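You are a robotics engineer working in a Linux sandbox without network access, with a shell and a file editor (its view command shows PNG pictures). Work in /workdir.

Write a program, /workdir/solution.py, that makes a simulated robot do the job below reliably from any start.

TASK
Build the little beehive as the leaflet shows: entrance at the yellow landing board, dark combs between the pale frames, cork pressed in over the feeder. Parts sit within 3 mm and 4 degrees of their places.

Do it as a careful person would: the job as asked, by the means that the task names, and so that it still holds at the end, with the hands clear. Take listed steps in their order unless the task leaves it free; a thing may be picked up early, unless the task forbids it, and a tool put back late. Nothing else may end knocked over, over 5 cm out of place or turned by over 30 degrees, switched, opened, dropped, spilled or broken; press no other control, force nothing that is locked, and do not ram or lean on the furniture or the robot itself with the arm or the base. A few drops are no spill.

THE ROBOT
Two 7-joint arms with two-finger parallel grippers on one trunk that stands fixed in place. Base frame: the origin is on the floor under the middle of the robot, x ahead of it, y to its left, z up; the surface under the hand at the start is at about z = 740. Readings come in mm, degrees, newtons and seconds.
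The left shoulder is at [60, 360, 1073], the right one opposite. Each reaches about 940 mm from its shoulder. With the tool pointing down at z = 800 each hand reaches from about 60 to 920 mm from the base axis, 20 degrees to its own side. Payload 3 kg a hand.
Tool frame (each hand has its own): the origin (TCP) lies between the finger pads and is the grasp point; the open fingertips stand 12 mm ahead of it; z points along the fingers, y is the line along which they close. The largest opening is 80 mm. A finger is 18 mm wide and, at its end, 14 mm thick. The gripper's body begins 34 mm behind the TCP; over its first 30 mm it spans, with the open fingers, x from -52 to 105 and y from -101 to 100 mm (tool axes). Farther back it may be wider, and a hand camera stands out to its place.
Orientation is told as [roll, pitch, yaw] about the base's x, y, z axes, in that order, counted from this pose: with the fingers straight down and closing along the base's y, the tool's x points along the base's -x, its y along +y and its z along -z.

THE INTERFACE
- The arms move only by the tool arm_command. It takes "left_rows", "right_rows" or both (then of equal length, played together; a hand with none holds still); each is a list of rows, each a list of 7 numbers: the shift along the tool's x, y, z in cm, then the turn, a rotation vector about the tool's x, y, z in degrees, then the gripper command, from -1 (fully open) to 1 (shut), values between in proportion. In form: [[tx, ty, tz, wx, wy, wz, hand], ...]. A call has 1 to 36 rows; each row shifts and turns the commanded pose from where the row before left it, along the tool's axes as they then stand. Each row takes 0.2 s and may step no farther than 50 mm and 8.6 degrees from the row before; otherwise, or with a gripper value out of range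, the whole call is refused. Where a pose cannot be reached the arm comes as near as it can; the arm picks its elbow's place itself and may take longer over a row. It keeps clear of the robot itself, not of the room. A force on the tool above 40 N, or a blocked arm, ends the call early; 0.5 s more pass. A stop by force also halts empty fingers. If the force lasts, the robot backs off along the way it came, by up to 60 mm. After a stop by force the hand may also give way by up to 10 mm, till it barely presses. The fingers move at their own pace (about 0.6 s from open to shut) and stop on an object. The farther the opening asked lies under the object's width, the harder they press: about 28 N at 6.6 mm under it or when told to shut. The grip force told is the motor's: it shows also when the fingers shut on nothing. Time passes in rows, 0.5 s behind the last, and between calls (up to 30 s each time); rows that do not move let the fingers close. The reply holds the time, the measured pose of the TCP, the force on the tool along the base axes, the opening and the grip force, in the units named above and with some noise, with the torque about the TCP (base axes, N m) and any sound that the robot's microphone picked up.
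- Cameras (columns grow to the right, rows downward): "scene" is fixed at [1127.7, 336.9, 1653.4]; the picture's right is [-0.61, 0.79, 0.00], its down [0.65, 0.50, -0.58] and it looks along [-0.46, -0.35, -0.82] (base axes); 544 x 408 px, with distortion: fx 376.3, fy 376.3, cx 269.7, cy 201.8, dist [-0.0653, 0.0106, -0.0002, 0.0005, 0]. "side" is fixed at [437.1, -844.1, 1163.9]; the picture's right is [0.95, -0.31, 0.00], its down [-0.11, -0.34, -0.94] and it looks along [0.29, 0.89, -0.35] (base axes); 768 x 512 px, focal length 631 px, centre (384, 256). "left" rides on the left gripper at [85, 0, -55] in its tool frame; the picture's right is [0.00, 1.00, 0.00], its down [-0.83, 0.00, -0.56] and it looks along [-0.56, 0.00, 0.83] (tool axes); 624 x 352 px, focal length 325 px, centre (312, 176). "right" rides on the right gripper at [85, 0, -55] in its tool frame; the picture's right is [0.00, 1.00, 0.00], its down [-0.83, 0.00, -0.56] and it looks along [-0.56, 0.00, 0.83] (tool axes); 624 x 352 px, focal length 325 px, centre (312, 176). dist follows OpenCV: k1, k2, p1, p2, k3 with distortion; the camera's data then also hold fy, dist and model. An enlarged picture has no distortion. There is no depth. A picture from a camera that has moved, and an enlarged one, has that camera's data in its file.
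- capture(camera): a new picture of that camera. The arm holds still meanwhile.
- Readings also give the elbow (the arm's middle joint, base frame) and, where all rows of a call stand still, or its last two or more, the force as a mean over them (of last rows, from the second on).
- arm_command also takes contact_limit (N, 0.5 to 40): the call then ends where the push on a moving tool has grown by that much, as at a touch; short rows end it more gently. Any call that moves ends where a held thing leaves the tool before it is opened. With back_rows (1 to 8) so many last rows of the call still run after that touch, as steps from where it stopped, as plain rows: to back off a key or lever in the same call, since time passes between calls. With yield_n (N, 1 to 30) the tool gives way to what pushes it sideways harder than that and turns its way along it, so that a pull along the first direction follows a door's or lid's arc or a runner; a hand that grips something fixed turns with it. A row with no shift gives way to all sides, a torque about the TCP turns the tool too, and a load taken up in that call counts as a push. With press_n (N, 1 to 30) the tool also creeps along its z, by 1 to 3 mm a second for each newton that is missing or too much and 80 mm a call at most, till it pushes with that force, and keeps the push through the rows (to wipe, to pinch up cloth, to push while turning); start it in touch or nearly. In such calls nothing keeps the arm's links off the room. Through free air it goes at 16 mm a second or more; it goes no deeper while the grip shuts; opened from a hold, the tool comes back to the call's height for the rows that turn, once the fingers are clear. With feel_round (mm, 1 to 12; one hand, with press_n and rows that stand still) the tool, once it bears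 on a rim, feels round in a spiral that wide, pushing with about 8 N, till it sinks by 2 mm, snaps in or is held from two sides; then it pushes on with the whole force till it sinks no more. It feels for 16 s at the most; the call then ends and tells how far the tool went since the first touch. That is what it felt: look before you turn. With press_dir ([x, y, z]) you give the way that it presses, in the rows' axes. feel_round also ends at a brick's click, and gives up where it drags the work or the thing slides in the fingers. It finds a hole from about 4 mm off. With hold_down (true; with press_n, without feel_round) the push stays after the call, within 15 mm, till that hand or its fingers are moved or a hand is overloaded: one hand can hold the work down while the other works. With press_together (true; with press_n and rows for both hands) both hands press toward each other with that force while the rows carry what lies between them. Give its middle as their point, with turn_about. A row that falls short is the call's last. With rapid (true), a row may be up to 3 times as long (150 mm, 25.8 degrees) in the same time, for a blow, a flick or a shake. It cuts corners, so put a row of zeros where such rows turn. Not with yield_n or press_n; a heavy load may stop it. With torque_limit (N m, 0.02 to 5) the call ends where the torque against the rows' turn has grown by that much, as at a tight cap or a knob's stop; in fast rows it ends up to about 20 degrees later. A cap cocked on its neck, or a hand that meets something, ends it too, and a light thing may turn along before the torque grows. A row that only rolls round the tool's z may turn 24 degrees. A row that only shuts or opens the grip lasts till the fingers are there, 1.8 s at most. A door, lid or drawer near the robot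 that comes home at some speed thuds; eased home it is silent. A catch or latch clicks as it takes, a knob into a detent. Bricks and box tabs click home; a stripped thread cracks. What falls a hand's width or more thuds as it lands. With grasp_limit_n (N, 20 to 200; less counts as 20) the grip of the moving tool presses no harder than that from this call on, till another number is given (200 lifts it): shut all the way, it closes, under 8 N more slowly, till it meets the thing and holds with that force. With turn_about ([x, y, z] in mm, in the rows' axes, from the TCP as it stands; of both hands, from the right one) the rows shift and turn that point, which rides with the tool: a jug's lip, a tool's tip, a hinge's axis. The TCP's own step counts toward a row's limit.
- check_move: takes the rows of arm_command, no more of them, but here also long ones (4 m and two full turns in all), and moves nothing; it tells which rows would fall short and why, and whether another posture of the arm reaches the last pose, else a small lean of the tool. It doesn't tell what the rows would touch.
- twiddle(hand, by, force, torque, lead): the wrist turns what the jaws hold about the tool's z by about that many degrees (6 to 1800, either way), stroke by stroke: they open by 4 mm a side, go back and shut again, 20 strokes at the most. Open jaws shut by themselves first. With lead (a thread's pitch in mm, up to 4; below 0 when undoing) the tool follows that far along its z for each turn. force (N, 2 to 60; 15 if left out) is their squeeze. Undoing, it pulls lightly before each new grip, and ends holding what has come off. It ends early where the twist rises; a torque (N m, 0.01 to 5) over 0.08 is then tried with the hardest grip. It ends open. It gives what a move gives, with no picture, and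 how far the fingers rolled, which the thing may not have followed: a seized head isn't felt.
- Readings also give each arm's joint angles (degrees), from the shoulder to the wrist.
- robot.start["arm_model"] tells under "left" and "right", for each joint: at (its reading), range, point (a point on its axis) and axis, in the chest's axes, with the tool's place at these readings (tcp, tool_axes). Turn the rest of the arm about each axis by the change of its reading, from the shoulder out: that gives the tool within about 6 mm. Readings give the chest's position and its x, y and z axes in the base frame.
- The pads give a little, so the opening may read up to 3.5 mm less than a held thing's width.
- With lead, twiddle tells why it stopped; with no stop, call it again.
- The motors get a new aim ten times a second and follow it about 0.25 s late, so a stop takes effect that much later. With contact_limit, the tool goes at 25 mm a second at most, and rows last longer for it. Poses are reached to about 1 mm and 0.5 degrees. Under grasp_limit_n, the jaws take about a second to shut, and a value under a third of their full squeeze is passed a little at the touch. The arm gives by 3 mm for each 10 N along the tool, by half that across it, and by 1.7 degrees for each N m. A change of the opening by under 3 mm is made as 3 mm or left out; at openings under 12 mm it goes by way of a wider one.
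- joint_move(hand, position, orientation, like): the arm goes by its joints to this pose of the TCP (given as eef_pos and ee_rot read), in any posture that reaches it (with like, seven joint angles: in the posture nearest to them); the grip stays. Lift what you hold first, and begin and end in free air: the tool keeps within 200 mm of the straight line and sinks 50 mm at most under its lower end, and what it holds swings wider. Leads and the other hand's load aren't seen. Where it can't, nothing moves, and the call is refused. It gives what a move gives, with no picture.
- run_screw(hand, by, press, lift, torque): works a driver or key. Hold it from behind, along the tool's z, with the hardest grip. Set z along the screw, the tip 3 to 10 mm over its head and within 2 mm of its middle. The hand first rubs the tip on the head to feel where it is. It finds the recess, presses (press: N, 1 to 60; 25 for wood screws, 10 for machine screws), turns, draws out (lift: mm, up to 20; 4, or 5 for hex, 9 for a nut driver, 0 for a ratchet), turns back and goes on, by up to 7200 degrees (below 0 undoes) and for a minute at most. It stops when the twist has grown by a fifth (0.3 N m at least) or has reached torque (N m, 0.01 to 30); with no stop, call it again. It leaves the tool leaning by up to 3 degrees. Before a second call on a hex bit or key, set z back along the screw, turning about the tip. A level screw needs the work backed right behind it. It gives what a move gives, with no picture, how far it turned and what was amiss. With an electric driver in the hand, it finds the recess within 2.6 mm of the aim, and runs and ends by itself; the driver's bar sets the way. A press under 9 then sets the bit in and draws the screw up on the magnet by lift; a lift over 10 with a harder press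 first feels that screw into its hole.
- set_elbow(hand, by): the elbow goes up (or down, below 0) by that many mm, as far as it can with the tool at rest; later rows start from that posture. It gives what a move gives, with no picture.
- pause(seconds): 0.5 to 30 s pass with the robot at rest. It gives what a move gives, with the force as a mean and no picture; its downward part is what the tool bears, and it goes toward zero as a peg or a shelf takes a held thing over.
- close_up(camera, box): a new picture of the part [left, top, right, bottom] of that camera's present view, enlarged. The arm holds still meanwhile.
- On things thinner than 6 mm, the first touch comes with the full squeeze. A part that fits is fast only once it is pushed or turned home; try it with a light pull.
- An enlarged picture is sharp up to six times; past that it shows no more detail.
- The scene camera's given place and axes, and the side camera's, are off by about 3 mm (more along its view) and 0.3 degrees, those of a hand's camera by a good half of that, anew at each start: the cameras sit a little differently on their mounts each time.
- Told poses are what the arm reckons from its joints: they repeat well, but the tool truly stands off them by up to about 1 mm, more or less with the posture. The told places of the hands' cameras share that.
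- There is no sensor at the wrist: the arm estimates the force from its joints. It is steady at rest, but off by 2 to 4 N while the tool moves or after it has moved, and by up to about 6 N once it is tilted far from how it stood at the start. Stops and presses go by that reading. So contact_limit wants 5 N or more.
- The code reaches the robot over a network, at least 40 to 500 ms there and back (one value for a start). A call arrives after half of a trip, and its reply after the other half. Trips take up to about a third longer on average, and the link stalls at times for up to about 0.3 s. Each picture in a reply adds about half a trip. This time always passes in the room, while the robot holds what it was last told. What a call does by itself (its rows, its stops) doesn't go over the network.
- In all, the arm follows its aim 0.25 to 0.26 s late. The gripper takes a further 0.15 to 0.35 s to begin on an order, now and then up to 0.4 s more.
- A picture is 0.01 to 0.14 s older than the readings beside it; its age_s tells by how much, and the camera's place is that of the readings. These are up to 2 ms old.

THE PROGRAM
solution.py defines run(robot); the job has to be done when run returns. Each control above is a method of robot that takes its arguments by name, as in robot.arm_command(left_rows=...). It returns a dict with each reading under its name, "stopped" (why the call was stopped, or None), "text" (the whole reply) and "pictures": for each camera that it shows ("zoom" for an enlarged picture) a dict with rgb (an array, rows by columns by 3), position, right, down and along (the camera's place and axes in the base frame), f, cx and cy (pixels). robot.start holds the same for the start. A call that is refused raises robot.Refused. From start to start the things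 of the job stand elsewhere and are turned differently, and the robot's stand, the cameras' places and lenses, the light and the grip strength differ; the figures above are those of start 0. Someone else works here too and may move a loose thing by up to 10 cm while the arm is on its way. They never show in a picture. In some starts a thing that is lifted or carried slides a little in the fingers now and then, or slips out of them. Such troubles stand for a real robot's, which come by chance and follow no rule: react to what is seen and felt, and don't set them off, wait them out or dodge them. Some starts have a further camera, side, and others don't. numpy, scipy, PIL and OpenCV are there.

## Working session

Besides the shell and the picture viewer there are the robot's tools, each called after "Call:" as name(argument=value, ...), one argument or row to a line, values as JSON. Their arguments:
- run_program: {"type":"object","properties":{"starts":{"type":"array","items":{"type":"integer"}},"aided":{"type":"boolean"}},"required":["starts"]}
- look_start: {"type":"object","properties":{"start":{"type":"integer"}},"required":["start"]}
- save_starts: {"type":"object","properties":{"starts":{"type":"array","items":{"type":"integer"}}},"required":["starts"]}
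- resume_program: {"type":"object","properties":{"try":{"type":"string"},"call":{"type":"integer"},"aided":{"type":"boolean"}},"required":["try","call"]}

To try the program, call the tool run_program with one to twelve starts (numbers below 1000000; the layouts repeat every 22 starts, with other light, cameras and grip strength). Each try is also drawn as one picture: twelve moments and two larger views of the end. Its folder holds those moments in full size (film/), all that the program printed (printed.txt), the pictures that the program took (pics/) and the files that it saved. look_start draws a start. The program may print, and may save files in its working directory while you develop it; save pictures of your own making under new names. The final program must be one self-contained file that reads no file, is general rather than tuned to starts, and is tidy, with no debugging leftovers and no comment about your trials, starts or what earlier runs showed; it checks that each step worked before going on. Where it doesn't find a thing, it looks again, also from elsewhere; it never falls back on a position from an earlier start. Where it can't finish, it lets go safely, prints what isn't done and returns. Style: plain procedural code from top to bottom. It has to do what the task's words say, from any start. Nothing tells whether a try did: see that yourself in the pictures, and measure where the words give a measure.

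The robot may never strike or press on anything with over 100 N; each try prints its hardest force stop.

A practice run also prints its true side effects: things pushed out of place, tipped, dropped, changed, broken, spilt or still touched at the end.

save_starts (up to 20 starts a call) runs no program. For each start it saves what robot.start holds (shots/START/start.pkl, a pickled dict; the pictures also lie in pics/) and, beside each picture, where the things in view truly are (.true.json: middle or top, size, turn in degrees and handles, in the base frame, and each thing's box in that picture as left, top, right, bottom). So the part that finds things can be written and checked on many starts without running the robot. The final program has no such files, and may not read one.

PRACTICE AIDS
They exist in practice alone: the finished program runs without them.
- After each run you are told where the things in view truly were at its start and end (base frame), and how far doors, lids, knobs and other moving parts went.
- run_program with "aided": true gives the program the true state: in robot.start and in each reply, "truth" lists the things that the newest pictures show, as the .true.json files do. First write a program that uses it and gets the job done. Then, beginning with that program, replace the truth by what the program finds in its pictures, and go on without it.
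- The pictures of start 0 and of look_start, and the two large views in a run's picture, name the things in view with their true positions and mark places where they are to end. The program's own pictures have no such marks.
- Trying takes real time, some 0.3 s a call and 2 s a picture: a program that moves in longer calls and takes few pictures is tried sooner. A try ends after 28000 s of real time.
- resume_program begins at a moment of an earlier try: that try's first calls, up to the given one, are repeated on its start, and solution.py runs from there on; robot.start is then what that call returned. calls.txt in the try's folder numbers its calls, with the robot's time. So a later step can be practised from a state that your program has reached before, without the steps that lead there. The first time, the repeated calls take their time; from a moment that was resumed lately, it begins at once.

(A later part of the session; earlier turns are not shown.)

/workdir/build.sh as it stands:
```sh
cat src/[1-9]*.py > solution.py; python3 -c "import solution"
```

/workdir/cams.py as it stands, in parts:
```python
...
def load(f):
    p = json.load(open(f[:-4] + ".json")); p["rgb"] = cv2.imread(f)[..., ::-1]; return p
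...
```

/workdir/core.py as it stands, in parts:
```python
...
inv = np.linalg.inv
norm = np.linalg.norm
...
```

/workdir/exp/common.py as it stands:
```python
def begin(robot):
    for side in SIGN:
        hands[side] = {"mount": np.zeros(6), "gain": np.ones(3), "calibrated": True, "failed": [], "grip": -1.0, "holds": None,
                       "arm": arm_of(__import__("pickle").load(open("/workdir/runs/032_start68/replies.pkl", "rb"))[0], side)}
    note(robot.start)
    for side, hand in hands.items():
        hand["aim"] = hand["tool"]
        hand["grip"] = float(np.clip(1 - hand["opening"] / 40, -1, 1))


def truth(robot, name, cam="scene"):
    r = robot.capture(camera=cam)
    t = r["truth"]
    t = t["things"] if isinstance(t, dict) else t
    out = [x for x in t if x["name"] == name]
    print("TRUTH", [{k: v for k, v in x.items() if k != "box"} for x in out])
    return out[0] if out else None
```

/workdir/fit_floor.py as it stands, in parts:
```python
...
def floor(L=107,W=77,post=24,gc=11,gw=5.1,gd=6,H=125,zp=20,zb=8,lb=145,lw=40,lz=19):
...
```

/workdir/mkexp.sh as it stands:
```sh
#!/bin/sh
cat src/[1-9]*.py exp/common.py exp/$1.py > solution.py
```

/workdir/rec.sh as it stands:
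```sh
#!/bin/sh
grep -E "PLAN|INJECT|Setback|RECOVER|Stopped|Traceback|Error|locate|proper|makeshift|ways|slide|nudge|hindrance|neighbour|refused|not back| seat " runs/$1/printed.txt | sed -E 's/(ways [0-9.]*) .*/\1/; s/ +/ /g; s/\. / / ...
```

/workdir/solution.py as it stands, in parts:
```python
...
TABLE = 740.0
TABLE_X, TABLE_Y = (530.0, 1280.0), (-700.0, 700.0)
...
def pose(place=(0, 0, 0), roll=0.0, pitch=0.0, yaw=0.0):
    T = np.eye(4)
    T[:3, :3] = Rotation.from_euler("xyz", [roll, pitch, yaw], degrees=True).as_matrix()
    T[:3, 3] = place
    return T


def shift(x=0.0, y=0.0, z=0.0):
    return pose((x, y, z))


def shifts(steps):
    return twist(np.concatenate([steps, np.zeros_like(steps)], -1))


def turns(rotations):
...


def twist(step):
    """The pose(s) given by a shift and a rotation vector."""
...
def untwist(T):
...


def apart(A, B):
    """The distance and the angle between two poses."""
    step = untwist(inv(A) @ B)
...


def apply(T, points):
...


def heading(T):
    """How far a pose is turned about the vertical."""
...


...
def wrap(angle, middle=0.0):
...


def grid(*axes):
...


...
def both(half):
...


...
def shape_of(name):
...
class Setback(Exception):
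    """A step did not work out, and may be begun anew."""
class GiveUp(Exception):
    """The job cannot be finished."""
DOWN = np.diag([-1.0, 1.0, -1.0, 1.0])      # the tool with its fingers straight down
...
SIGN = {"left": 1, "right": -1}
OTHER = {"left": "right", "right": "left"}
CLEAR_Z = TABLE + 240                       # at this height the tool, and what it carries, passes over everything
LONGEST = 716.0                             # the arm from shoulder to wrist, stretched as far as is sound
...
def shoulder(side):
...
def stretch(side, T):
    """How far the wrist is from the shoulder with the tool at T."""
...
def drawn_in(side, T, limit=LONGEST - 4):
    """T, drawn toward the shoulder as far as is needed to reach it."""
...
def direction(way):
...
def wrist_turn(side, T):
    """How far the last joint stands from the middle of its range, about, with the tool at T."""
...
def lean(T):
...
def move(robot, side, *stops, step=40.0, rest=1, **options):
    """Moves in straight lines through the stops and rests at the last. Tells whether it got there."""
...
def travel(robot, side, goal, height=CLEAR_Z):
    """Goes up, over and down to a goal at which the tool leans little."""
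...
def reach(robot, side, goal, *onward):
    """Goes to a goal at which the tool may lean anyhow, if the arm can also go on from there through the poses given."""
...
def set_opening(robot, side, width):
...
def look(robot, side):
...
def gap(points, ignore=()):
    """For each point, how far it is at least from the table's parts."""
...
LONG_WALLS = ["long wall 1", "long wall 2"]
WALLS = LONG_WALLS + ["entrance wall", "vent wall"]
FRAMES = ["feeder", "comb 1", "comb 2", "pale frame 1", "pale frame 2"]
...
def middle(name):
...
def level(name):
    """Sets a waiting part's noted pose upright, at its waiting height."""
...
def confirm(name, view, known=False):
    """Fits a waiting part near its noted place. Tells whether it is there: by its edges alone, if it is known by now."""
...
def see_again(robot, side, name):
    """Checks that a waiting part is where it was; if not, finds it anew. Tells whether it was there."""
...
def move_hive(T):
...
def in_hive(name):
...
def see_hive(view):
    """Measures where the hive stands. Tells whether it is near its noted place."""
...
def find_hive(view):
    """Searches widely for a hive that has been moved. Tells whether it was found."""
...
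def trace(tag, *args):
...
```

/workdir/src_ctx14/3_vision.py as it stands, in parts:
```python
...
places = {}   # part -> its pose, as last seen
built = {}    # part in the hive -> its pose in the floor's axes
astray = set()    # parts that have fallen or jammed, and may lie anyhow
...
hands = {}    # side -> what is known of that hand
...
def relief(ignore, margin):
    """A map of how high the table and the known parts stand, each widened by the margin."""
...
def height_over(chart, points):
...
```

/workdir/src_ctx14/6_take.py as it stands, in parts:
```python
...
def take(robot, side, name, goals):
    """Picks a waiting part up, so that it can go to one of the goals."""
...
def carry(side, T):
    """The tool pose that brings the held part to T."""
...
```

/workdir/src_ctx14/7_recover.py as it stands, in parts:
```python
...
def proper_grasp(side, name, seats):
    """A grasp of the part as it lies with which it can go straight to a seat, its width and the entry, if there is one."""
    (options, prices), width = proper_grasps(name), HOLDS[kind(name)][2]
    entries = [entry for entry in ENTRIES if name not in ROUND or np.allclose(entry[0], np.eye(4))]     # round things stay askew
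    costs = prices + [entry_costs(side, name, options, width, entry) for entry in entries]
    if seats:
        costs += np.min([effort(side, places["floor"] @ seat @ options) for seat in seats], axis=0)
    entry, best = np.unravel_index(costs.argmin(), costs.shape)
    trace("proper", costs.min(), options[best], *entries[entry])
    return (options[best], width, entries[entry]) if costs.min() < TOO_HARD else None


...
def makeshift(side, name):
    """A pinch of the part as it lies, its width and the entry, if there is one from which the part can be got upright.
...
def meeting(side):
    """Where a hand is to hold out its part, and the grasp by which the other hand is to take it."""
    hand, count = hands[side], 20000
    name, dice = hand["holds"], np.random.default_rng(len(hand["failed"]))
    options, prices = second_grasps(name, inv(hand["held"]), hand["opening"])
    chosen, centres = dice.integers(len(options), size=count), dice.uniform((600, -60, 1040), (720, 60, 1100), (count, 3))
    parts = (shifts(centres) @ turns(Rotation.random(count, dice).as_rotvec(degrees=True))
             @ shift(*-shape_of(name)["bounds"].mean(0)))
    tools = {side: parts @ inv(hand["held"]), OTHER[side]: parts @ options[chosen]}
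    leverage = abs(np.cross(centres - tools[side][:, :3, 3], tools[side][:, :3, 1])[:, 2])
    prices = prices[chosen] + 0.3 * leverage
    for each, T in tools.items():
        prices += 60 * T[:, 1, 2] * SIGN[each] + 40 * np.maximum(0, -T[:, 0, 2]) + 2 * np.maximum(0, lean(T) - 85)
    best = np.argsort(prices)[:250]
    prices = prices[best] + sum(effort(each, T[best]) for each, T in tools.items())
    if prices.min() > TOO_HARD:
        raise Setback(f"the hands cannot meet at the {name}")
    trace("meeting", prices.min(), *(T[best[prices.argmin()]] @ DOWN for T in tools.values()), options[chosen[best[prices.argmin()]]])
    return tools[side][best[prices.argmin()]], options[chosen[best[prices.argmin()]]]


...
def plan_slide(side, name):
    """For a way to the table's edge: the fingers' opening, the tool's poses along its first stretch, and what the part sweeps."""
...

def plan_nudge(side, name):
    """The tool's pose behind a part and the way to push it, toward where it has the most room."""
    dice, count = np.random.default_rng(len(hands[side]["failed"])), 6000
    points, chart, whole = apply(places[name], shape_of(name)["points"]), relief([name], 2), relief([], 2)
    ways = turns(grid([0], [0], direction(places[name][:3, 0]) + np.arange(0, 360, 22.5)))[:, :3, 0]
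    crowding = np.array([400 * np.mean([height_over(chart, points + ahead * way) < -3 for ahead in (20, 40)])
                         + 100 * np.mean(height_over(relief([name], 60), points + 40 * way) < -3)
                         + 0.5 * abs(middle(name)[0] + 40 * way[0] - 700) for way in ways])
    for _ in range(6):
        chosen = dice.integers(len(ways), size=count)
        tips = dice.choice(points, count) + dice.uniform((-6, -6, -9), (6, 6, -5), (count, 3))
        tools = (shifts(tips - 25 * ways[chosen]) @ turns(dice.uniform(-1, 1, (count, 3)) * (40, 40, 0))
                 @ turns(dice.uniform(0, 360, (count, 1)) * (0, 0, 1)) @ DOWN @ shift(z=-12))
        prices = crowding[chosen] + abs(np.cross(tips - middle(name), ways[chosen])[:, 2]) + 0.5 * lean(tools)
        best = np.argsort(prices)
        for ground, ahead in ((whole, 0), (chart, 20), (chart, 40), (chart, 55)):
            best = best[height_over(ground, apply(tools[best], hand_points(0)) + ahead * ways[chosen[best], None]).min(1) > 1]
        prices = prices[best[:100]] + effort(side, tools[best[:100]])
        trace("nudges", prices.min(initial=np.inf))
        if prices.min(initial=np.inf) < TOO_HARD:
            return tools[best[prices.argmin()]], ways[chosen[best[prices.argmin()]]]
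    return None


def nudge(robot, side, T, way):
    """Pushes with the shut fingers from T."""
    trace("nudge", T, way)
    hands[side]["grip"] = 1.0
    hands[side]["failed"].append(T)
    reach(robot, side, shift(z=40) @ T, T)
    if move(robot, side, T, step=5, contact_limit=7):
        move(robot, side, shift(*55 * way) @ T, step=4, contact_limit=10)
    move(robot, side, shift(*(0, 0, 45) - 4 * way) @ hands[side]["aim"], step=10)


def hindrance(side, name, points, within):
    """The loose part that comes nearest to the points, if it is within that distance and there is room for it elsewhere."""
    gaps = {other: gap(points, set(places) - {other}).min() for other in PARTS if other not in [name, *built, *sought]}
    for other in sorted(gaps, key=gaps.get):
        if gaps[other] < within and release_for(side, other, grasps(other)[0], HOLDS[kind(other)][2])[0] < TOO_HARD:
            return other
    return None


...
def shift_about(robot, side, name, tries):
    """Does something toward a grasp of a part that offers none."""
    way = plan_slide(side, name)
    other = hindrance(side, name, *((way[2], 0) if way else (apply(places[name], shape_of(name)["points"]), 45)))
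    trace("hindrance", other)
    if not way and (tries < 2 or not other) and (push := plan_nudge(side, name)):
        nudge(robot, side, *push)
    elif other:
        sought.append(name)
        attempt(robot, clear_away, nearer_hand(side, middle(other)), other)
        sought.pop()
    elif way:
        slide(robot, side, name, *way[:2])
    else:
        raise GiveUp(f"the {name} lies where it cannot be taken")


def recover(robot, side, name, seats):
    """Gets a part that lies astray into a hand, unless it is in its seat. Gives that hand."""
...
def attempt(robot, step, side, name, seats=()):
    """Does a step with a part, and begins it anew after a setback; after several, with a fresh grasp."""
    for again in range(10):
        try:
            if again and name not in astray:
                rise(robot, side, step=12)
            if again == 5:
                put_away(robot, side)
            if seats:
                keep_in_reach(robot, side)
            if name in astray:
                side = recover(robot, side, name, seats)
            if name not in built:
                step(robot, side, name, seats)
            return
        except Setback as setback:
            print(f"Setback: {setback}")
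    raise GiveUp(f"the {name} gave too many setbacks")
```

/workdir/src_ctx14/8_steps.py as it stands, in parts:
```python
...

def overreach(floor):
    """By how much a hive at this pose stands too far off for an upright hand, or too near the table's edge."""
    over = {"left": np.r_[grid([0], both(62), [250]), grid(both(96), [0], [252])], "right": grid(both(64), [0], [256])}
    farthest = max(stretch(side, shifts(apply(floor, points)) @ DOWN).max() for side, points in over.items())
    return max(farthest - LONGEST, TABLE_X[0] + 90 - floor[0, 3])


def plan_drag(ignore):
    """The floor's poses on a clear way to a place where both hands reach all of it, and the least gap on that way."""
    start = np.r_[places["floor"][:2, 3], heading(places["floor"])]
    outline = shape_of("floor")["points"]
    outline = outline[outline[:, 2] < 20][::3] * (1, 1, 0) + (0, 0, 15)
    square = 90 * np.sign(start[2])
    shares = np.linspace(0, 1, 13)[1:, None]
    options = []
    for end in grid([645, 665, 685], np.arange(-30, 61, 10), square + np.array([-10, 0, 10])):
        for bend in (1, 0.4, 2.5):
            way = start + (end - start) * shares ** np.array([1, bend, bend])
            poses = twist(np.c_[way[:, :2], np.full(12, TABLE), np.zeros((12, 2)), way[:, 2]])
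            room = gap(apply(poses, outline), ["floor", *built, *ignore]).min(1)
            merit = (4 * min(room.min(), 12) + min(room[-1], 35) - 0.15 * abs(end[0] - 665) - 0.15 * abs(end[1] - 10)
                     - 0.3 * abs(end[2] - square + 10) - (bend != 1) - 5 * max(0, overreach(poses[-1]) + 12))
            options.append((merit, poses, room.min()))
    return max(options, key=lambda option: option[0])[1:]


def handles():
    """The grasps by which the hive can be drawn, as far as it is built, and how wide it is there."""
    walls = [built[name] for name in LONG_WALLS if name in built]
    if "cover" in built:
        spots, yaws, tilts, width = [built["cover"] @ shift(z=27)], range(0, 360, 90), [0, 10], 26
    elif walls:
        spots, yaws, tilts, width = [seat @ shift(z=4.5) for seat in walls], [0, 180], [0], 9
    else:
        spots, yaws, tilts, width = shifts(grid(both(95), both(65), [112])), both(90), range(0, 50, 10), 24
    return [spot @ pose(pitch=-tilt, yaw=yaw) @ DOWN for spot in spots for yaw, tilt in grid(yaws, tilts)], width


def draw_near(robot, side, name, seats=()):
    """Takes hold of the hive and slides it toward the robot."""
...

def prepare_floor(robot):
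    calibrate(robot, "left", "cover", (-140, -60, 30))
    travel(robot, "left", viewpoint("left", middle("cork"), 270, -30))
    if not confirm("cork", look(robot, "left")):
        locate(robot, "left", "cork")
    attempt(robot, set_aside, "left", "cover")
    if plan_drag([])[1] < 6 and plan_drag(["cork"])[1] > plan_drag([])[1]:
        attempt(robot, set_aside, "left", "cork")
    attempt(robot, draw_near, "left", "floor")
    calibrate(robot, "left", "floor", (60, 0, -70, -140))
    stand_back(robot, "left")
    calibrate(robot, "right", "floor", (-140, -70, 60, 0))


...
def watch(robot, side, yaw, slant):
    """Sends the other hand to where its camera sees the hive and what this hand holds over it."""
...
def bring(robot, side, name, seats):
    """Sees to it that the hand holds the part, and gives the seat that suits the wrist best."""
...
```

```bash
cd /workdir && python3 - <<'EOF'
import re
s8 = open("src/8_steps.py").read()
s7 = open("src/7_recover.py").read()
s6 = open("src/6_take.py").read()
a = s8.index("def overreach(floor):")
b = s8.index("def prepare_floor(robot):")
new8 = '''def overreach(floor):
    """By how much a hive at this pose stands too far off for an upright hand, too near the table's edge, or too askew."""
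    over = {"left": np.r_[grid([0], both(62), [250]), grid(both(96), [0], [252])], "right": grid(both(64), [0], [256])}
    farthest = max(stretch(side, shifts(apply(floor, points)) @ DOWN).max() for side, points in over.items())
    return max(farthest - LONGEST, TABLE_X[0] + 90 - floor[0, 3], abs(heading(floor) - square()) - 45)


def plan_drag(ignore):
    """The floor's poses on a clear way to a place where both hands reach all of it, and the least gap on that way."""
    options = []
    for end, merit, poses, room in drags([645, 665, 685], square() + np.array([-10, 0, 10]), ignore):
        merit -= 0.15 * abs(end[0] - 665) + 0.3 * abs(end[2] - square() + 10) + 5 * max(0, overreach(poses[-1]) + 12)
        options.append((merit, poses, room))
    return max(options, key=lambda option: option[0])[1:]


def draw_near(robot, side, name, seats=()):
    """Slides the hive to where it can be built."""
    if built:
        watch(robot, OTHER[side], 50, 58)
        view = look(robot, side)
        if not (see_hive(view) or find_hive(view)):
            raise Setback("the hive is not to be seen")
    grasp, width = over_handle(robot, side, square() - heading(places[name]))
    if not (built or see_again(robot, side, name) and move(robot, side, places[name] @ grasp @ shift(z=-50))
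            and confirm(name, look(robot, side), known=True)):
        raise Setback("the floor is not where it was")
    level(name)
    draw(robot, side, grasp, width, plan_drag([])[0])


def keep_in_reach(robot, side):
    """Has the other hand draw the hive back, if it has been moved out of reach."""
    if overreach(places["floor"]) > 0:
        travel(robot, side, pose((640, 480 * SIGN[side], CLEAR_Z + 30)) @ DOWN)
        attempt(robot, draw_near, OTHER[side], "floor")


'''
open("src/8_steps.py", "w").write(s8[:a] + new8 + s8[b:])

s6 = s6.rstrip("\n") + '''


# ---------------------------------------------------------------- sliding the hive

def square():
    """The heading next to the hive's at which it stands along the table's edge."""
    return 90 * np.sign(heading(places["floor"]))


def drags(xs, yaws, ignore):
    """Ways of the hive to such places and headings: the end, a merit for the room, the hive's poses, and the least gap."""
    start = np.r_[places["floor"][:2, 3], heading(places["floor"])]
    outline = shape_of("floor")["points"]
    outline = outline[outline[:, 2] < 20][::3] * (1, 1, 0) + (0, 0, 15)
    shares = np.linspace(0, 1, 13)[1:, None]
    for end in grid(xs, np.arange(-30, 61, 10), yaws):
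        for bend in (1, 0.4, 2.5):
            way = start + (end - start) * shares ** np.array([1, bend, bend])
            poses = twist(np.c_[way[:, :2], np.full(12, TABLE), np.zeros((12, 2)), way[:, 2]])
            room = gap(apply(poses, outline), ["floor", *built, *ignore]).min(1)
            brink = max(0, TABLE_X[0] + 8 - apply(poses, grid(both(107), both(77), [0]))[..., 0].min())
            merit = 4 * min(room.min(), 12) + min(room[-1], 35) - 0.15 * abs(end[1] - 10) - (bend != 1) - 20 * brink
            yield end, merit, poses, room.min()


def handles():
    """The grasps by which the hive can be drawn, as far as it is built, and how wide it is there."""
    walls = [built[name] for name in LONG_WALLS if name in built]
    if "cover" in built:
        spots, yaws, tilts, width = [built["cover"] @ shift(z=27)], range(0, 360, 90), [0, 10], 26
    elif walls:
        spots, yaws, tilts, width = [seat @ shift(z=4.5) for seat in walls], [0, 180], [0], 9
    else:
        spots, yaws, tilts, width = shifts(grid(both(95), both(65), [112])), both(90), range(0, 50, 10), 24
    return [spot @ pose(pitch=-tilt, yaw=yaw) @ DOWN for spot in spots for yaw, tilt in grid(yaws, tilts)], width


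def over_handle(robot, side, turn):
    """Takes a hand over the grasp by which it best draws the hive and turns it so far. Gives that grasp and its width."""
    ways, width = handles()
    tools = places["floor"] @ np.array(ways)
    grasp = ways[np.argmin(lean(tools) + 3 * np.maximum(0, stretch(side, tools @ shift(z=-70)) - 690)
                           + 0.2 * abs(wrist_turn(side, tools) + turn / 2)
                           + 0.05 * norm(tools[:, :3, 3] - shoulder(side), axis=1))]
    hands[side]["grip"] = 1 - (width + 26) / 40
    travel(robot, side, drawn_in(side, places["floor"] @ grasp @ shift(z=-140)))
    return grasp, width


def draw(robot, side, grasp, width, way):
    """Takes hold of the hive and slides it through the poses."""
    hand, T = hands[side], places["floor"] @ grasp
    there = move(robot, side, T @ shift(z=-50), T, step=8, contact_limit=12)
    try:
        if there and set_opening(robot, side, 0) and abs(hand["opening"] - width) < 4:
            hand.update(holds="floor", held=inv(grasp))
            move(robot, side, *(way @ grasp), step=9)
    finally:
        hand["holds"] = None
        astray.discard("floor")
        level("floor")
        move_hive(places["floor"])
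        set_opening(robot, side, width + 26)
        move(robot, side, hand["aim"] @ shift(z=-50), step=15)
    if apart(places["floor"], way[-1])[0] > 15:
        raise Setback("the floor did not come along")


'''
open("src/6_take.py", "w").write(s6)

old = s7[s7.index("def plan_nudge(side, name):"):s7.index("    crowding = np.array(")]
new = '''def plan_nudge(side, name, yaws):
    """The tool's pose behind a part and the way to push it: that one of the headings which leads to the most room."""
    dice, count = np.random.default_rng(len(hands[side]["failed"])), 6000
    points, chart, whole = apply(places[name], shape_of(name)["points"]), relief([name], 2), relief([], 2)
    ways = turns(grid([0], [0], yaws))[:, :3, 0]
'''
s7 = s7.replace(old, new)
s7 = s7.replace('''def nudge(robot, side, T, way):
    """Pushes with the shut fingers from T."""''', '''def nudge(robot, side, T, way, length=55):
    """Pushes with the shut fingers from T."""''').replace("shift(*55 * way) @ T", "shift(*length * way) @ T")
s7 = s7.replace('''def hindrance(side, name, points, within):''', '''def way_out(name):
    """For a part that lies flat on the hive's floor: the best heading to push it out, and how far it may go without falling."""
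    points, loose = apply(places[name], shape_of(name)["points"]), set(places) - {"floor", *built}
    chart, options = relief(loose, 0), []
    if abs(places[name][2, 1]) < 0.9 or middle(name)[2] > TABLE + 45 or height_over(chart, middle(name)) > 15:
        return None
    for yaw in direction(places[name][:3, 0]) + np.arange(0, 360, 90):
        steps = np.outer(np.arange(0, 260, 5), pose(yaw=yaw)[:3, 0])
        borne = steps[:max(1, np.argmax(height_over(chart, middle(name) + steps) > middle(name)[2] - TABLE - 1) - 3)]
        blocked = np.sum(gap(points + borne[:, None], loose) < -3)
        options.append((5 * blocked + len(borne) + 0.5 * abs(wrap(yaw - 180)), yaw, norm(borne[-1])))
    trace("way out", np.array(options))
    return min(options)[1:]


def push_out(robot, side, name, yaw, length):
    """Turns the hive till a part's way out leads over the table's edge, or else pushes the part along that way."""
    was = places["floor"]
    goal = square() + np.clip(heading(was) + wrap(180 - yaw) - square(), -75, 75)
    way = max(drags(np.arange(615, 690, 10), [goal], [name]), key=lambda drag: drag[1] - drag[0][0])[2]
    trace("push out", way[-1], length)
    if abs(goal - heading(was)) > 15 or was[0, 3] - way[-1][0, 3] > 15:
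        draw(robot, side, *over_handle(robot, side, goal - heading(was)), way)
        places[name] = places["floor"] @ inv(was) @ places[name]
    elif length > 10 and (push := plan_nudge(side, name, [yaw])):
        nudge(robot, side, *push, min(55, length + 10))
    else:
        raise GiveUp(f"the {name} cannot be got out of the hive")


def hindrance(side, name, points, within):''')
s7 = s7.replace('''    way = plan_slide(side, name)
    other''', '''    if name in WALLS + FRAMES and (out := way_out(name)):
        return push_out(robot, side, name, *out)
    way, yaws = plan_slide(side, name), direction(places[name][:3, 0]) + np.arange(0, 360, 22.5)
    other''').replace("(push := plan_nudge(side, name)):", "(push := plan_nudge(side, name, yaws)):")
s7 = s7.replace('''            if seats:
                keep_in_reach(robot, side)
            if name in astray:
                side = recover(robot, side, name, seats)
''', '''            if name in astray:
                side = recover(robot, side, name, seats)
            if seats:
                keep_in_reach(robot, side)
''')
open("src/7_recover.py", "w").write(s7)
EOF
sh build.sh; sed -n 290,303p src/3_vision.py
cat > tin.py <<'EOF'
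import pickle, sys, time, numpy as np, solution as S
from solution import *
np.set_printoptions(suppress=True, precision=1, linewidth=160)
sn = pickle.load(open("runs/074_start1063/snaps.pkl", "rb"))
name, T, merit, snap = [x for (tag, c), x in sn.items() if tag == "locate"][-1]
for k in ("places", "built", "waited", "hands", "astray"):
    getattr(S, k).update(snap[k])
inhive = S.in_hive(name)
yaw, length = way_out(name)
was = places["floor"]
goal = square() + np.clip(heading(was) + wrap(180 - yaw) - square(), -75, 75)
t = time.time()
end, merit, way, room = max(drags(np.arange(615, 690, 10), [goal], [name]), key=lambda drag: drag[1] - drag[0][0])
print(end, merit, room, time.time() - t)
move_hive(way[-1]); places[name] = way[-1] @ inhive
yaw, length = way_out(name)
print(makeshift("left", name))
T, w = plan_nudge("left", name, [yaw]); print(untwist(inv(places["floor"]) @ T @ DOWN), w)
for out in (20, 35, 50, 75):
    S.places[name] = S.places["floor"] @ S.shift(-out) @ inhive
    way = makeshift("left", name)
EOF
python3 tin.py
```

```text
    return max((option for option in options if not taken(name, option[0])), key=lambda option: option[1], default=(None, 0))


def blocks(ignore):
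    """The corners of each convex piece of the known parts."""
    return [apply(place, corners) for name, place in places.items() if name not in ignore
            for corners in shape_of(name)["corners"]]


def map_cells(points):
    return np.clip((points[..., :2] - (300, -800)) / 2 + 0.5, 0, (549, 799)).astype(np.int32)


def relief(ignore, margin):
#0 way out [[ 69.3 -99.4 140. ]
 [668.3  -9.4  60. ]
 [ 66.7  80.6  80. ]
 [ 77.7 170.6  60. ]]
[675.  10. -15.] 83.0 22.219603715041895 2.3370797634124756
#0 way out [[111.8 -14.3 140. ]
 [635.2  75.7  60. ]
 [ 24.2 165.7  80. ]
 [110.8 255.7  60. ]]
#0 makeshift 300
None
#0 nudges inf
#0 nudges inf
#0 nudges inf
#0 nudges inf
#0 nudges inf
#0 nudges infTraceback (most recent call last):
  File "/workdir/tin.py", line 18, in <module>
    T, w = plan_nudge("left", name, [yaw]); print(untwist(inv(places["floor"]) @ T @ DOWN), w)
    ^^^^
TypeError: cannot unpack non-iterable NoneType object
```

```bash
cd /workdir && python3 - <<'EOF'
s7 = open("src/7_recover.py").read()
a = s7.index("    for _ in range(6):\n        chosen = dice.integers(len(ways), size=count)")
b = s7.index("        best = np.argsort(prices)\n        for ground, ahead")
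s7 = s7[:a] + '''    for _ in range(6):
        chosen = dice.integers(len(ways), size=20 * count)
        tips = dice.choice(points, len(chosen)) + dice.uniform((-6, -6, -9), (6, 6, -5), (len(chosen), 3)) - 21 * ways[chosen]
        free = np.flatnonzero(height_over(relief([], 8), tips) > 1)[:count]
        chosen, tips = chosen[free], tips[free]
        leans = 8 * dice.integers(-5, 6, (len(free), 3)) * (dice.random((len(free), 3)) < (0.6, 1, 0))
        tools = (shifts(tips) @ turns(np.outer(np.take(yaws, chosen), (0, 0, 1))) @ turns(leans)
                 @ turns(np.outer(30 * dice.integers(12, size=len(free)), (0, 0, 1))) @ DOWN @ shift(z=-12))
        prices = crowding[chosen] + abs(np.cross(tips - middle(name), ways[chosen])[:, 2]) + 0.5 * lean(tools)
''' + s7[b:]
s7 = s7.replace("options.append((5 * blocked", "options.append((20 * blocked")
open("src/7_recover.py", "w").write(s7)
EOF
sh build.sh; time python3 tin.py
```

```text
#0 way out [[  69.3  -99.4  140. ]
 [2378.3   -9.4   60. ]
 [  66.7   80.6   80. ]
 [ 257.7  170.6   60. ]]
[675.  10. -15.] 83.0 22.219603715041895 3.0625126361846924
#0 way out [[ 111.8  -14.3  140. ]
 [2345.2   75.7   60. ]
 [  24.2  165.7   80. ]
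 [ 290.8  255.7   60. ]]
#0 makeshift 300
None
#0 nudges 150.89
[ 58.5  -9.7  38.6   6.3  -6.2 -89.2] [-1.   0.2  0. ]
#0 makeshift 211.97 [-82.8   0.  -95.5   0.  -60.  180. ] [ 0.  0.  0. 22.  0. 22.] 25.33 77.78 None
#0 makeshift 124.33 [-77.8   0.  -92.1   0.   67.5   0. ] [0. 0. 0. 0. 0. 0.] 16.00 0.00 None
#0 makeshift 106.15 [-75.   0. -91.   0.  45.   0.] [0. 0. 0. 0. 0. 0.] 16.00 0.00 None
#0 makeshift 105.16 [-75.    0.  -91.    0.   37.5   0. ] [0. 0. 0. 0. 0. 0.] 16.00 0.00 None
real	0m26.756s
user	0m24.609s
sys	0m2.174s
```

```bash
cd /workdir && sh again.sh 074_start1063 67 && python3 -c "import solution; print('ok')" && sed -n 64,70p runs/074_start1063/calls.txt && grep -n "def way_out" -A30 src/7_recover.py
```

```text
ok
64 211.1 s arm_command
65 213.1 s arm_command
66 217.6 s arm_command
67 218.8 s arm_command
68 219.8 s arm_command
69 223.5 s arm_command
70 231.2 s arm_command
372:def way_out(name):
373-    """For a part that lies flat on the hive's floor: the best heading to push it out, and how far it may go without falling."""
374-    points, loose = apply(places[name], shape_of(name)["points"]), set(places) - {"floor", *built}
375-    chart, options = relief(loose, 0), []
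376-    if abs(places[name][2, 1]) < 0.9 or middle(name)[2] > TABLE + 45 or height_over(chart, middle(name)) > 15:
377-        return None
378-    for yaw in direction(places[name][:3, 0]) + np.arange(0, 360, 90):
379-        steps = np.outer(np.arange(0, 260, 5), pose(yaw=yaw)[:3, 0])
380-        borne = steps[:max(1, np.argmax(height_over(chart, middle(name) + steps) > middle(name)[2] - TABLE - 1) - 3)]
381-        blocked = np.sum(gap(points + borne[:, None], loose) < -3)
382-        options.append((20 * blocked + len(borne) + 0.5 * abs(wrap(yaw - 180)), yaw, norm(borne[-1])))
383-    trace("way out", np.array(options))
384-    return min(options)[1:]
385-
386-
387-def push_out(robot, side, name, yaw, length):
388-    """Turns the hive till a part's way out leads over the table's edge, or else pushes the part along that way."""
389-    was = places["floor"]
390-    goal = square() + np.clip(heading(was) + wrap(180 - yaw) - square(), -75, 75)
391-    way = max(drags(np.arange(615, 690, 10), [goal], [name]), key=lambda drag: drag[1] - drag[0][0])[2]
392-    trace("push out", way[-1], length)
393-    if abs(goal - heading(was)) > 15 or was[0, 3] - way[-1][0, 3] > 15:
394-        draw(robot, side, *over_handle(robot, side, goal - heading(was)), way)
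395-        places[name] = places["floor"] @ inv(was) @ places[name]
396-    elif length > 10 and (push := plan_nudge(side, name, [yaw])):
397-        nudge(robot, side, *push, min(55, length + 10))
398-    else:
399-        raise GiveUp(f"the {name} cannot be got out of the hive")
400-
401-
402-def hindrance(side, name, points, within):
```

```bash
cd /workdir && python3 - <<'EOF'
s7 = open("src/7_recover.py").read()
a = s7.index("def way_out(name):")
b = s7.index("def push_out(")
s7 = s7[:a] + '''def way_out(name):
    """For a part that lies flat on the hive's floor: the best heading to push it out, and how far it may go without falling."""
    points, loose = apply(places[name], shape_of(name)["points"]), set(places) - {"floor", *built}
    chart, options = relief(loose, 0), []
    for yaw in direction(places[name][:3, 0]) + np.arange(0, 360, 90):
        steps = np.outer(np.arange(0, 300, 5), pose(yaw=yaw)[:3, 0])
        borne = abs(height_over(chart, (*middle(name)[:2], TABLE + 19) + steps)) < 2
        if not borne[0] or abs(places[name][2, 1]) < 0.9 or middle(name)[2] > TABLE + 45:
            return None
        steps = steps[:max(1, borne.argmin() - 3)]
        blocked = np.sum(gap(points + steps[:, None], loose) < -3)
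        options.append((20 * blocked + len(steps) + 0.5 * abs(wrap(yaw - 180)), yaw, norm(steps[-1])))
    trace("way out", np.array(options).ravel())
    return min(options)[1:]


''' + s7[b:]
open("src/7_recover.py", "w").write(s7)
EOF
sed -i 's/|ways|slide/|way out|push out|ways|slide/' rec.sh; sh again.sh 074_start1063 67 && python3 -c "import solution; print('ok')"
```

```text
ok
```

Call:
resume_program(
  try="074_start1063",
  call=67,
  aided=true,
)

```text
start 1063: the program ran to its end; ended at 559 s after 104 calls; force stops 0; side effects: none; picture: runs/075_start1063/film.png
truly, at the start (base frame, mm): hive floor middle [878.0, 16.0, 802.0], turned -96.0 degrees; long wall middle [781.0, 331.0, 802.0], turned 126.0 degrees; long wall middle [823.0, 362.0, 802.0], turned 126.0 degrees; entrance wall middle [700.0, 272.0, 802.0], turned -54.0 degrees; vent wall middle [742.0, 303.0, 802.0], turned -54.0 degrees; foundation frame middle [608.0, -413.0, 794.0], turned -3.0 degrees; comb frame middle [615.0, -263.0, 794.0], turned -3.0 degrees; comb frame middle [618.0, -213.0, 794.0], turned -3.0 degrees; foundation frame middle [610.0, -363.0, 794.0], turned -3.0 degrees; frame feeder middle [613.0, -313.0, 794.0], turned -3.0 degrees; inner cover middle [696.0, 5.0, 757.0], turned -90.0 degrees; hive roof middle [841.0, -308.0, 780.0], turned -106.0 degrees; cork middle [612.0, 175.0, 752.0], turned -101.0 degrees; slotted stand middle [613.0, -313.0, 754.0], turned -3.0 degrees; slotted stand middle [763.0, 318.0, 754.0], turned -54.0 degrees
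truly, at the end (base frame, mm): hive floor middle [666.0, -2.0, 802.0], turned -100.0 degrees; long wall middle [601.0, -10.0, 812.0], turned -100.0 degrees; long wall middle [823.0, 362.0, 802.0], turned 126.0 degrees; entrance wall middle [700.0, 272.0, 802.0], turned -54.0 degrees; vent wall middle [742.0, 303.0, 802.0], turned -54.0 degrees; foundation frame middle [608.0, -413.0, 794.0], turned -3.0 degrees; comb frame middle [615.0, -263.0, 794.0], turned -3.0 degrees; comb frame middle [618.0, -213.0, 794.0], turned -3.0 degrees; foundation frame middle [610.0, -363.0, 794.0], turned -3.0 degrees; frame feeder middle [613.0, -313.0, 794.0], turned -3.0 degrees; inner cover middle [760.0, 599.0, 757.0], turned 0.0 degrees; hive roof middle [841.0, -308.0, 780.0], turned -106.0 degrees; cork middle [612.0, 175.0, 752.0], turned -101.0 degrees; slotted stand middle [613.0, -313.0, 754.0], turned -3.0 degrees
3 each [0.93 1.   0.81 0.91] [662.5 -21.  740.   -0.   -0.  -99.9]
#171 seat long wall 1 0.57
DONE
```

```bash
cd /workdir && sh rec.sh 075_start1063
```

```text
#67 RECOVER long wall 1
#75 locate long wall 1 [726.9 18.2 775.1 -83.4 -0.1 -99.4] 0.90 
#75 proper inf [ 0 3.5 -20 180 0 180 ] [0 0 0 0 0 0.] 16.00 0.00
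#75 makeshift 300
#75 way out [ 69.32 -99.36 140 2378.32 -9.36 60 66.68 80.64 80 257.68 170.64 60 ]
#75 push out [675 10 740 0 0 -15.] 80.00
#88 locate long wall 1 [633 76.6 774.9 -83.9 0 -14.6] 0.84 
#88 proper inf [ 0 3.5 -20 180 0 180 ] [0 0 0 0 0 0.] 16.00 0.00
#88 makeshift 300
#88 way out [ 112.69 -14.63 145 1825.31 75.37 60 22.31 165.37 70 211.69 255.37 65 ]
#88 push out [665 10 740 0 0 -15.] 70.00
#88 nudges 146.78
#88 nudge [719.2 -5.7 775.8 180 8 165.4] [-0.97 0.25 0 ]
#103 neighbour cork [612.1 173.8 740 0 -0 -96 ] 0.81 False
#103 locate long wall 1 [585.9 88.3 774.7 -84 -0.1 -14.7] 0.93 
#103 proper inf [ 0 3.5 -20 180 0 180 ] [0 0 0 0 0 0.] 16.00 0.00
#103 makeshift 105.53 [-75 0 -91 0 37.5 0 ] [0 0 0 0 0 0.] 16.00 0.00 None
#120 refused
```

View /workdir/runs/075_start1063/film.png

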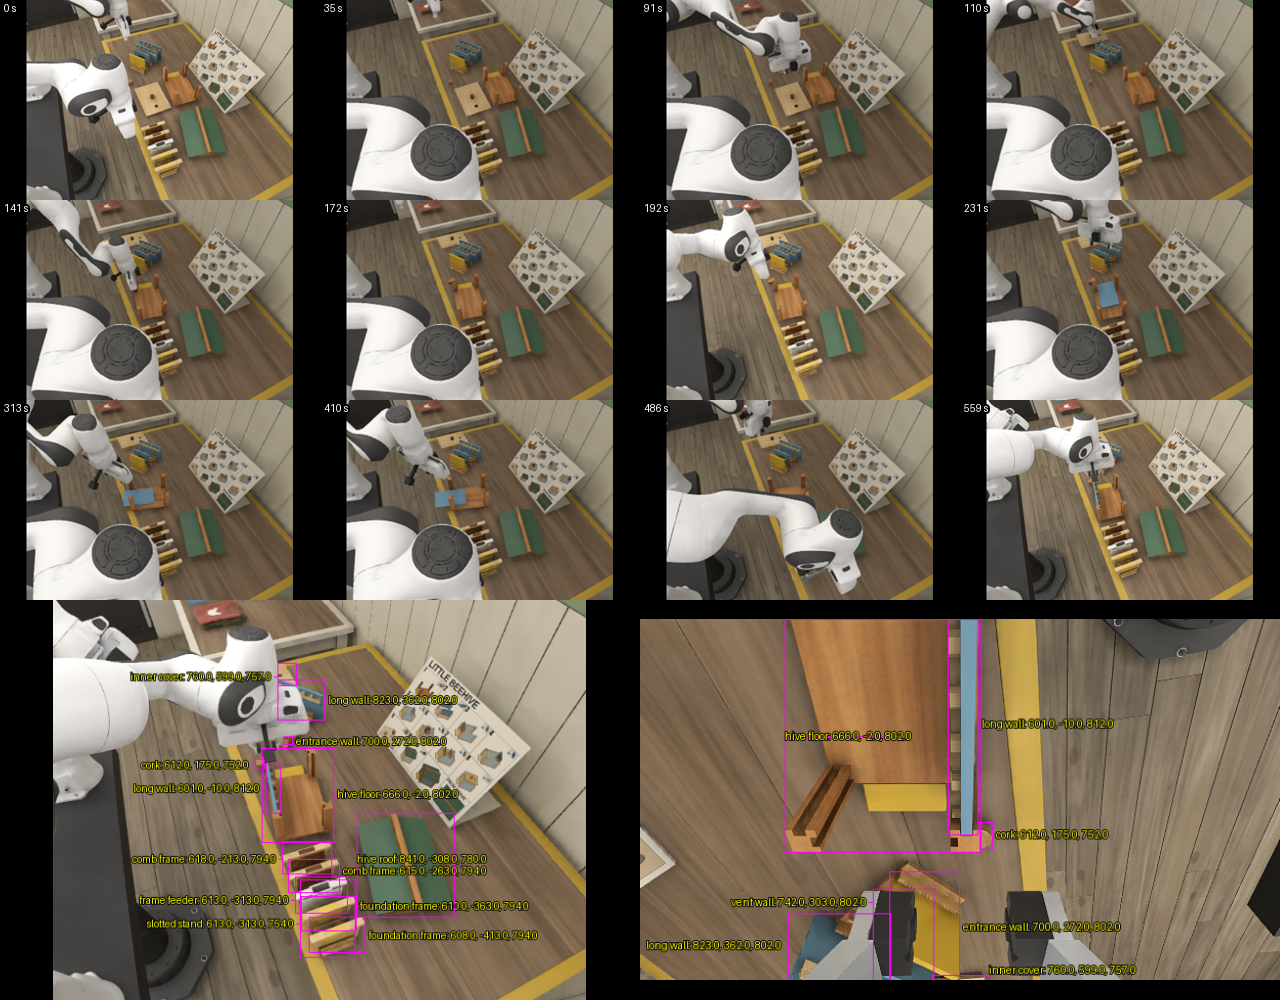

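```bash
cd /workdir
cat > exp/topple.py <<'EOF'
_attempt2, _plain = attempt, _run
PLAN = {}


def attempt(robot, step, side, name, seats=()):
    if step is fit_wall and len(built) == PLAN.get("built"):
        dice = PLAN.pop("dice")
        PLAN.clear()
        _attempt2(robot, lambda *a: bring(*a), side, name, seats)
        face = dice.choice([-1, 1])
        cross = dice.random() < 0.25
        seat = seats[0]
        if cross:
            spot = pose((0, 35 * len(built) + dice.uniform(0, 15), 0), yaw=dice.choice([-90, 90]) + dice.uniform(-8, 8)) @ shift(0, -face * 45, 22)
        else:
            spot = pose((dice.uniform(-60, 50), 0, 0), yaw=heading(seat) + dice.uniform(-1, 1)) @ shift(0, -face * 46.5, 22)
        goal = places["floor"] @ spot @ pose(roll=-face * 14) @ shift(z=105)
        print("PLAN", len(built), "face", face, "cross", cross, untwist(spot).round())
        travel(robot, side, carry(side, shift(z=115) @ goal))
        move(robot, side, carry(side, goal), step=8, contact_limit=8)
        hands[side]["holds"] = None
        set_opening(robot, side, 50)
        move(robot, side, hands[side]["aim"] @ shift(z=-60), step=15, rest=5)
        astray.add(name)
        _attempt2(robot, step, side, name, seats)
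        print("DONE")
        raise SystemExit
    return _attempt2(robot, step, side, name, seats)


def _run(robot):
    dice = np.random.default_rng(int(robot.start["pictures"]["scene"]["rgb"].astype(int).sum()))
    PLAN.update(built=int(dice.choice([0, 0, 1])), dice=dice)
    try:
        _plain(robot)
    except SystemExit:
        pass
EOF
sh mkexp.sh topple && python3 -c "import solution; print('ok')"
```

```text
ok
```

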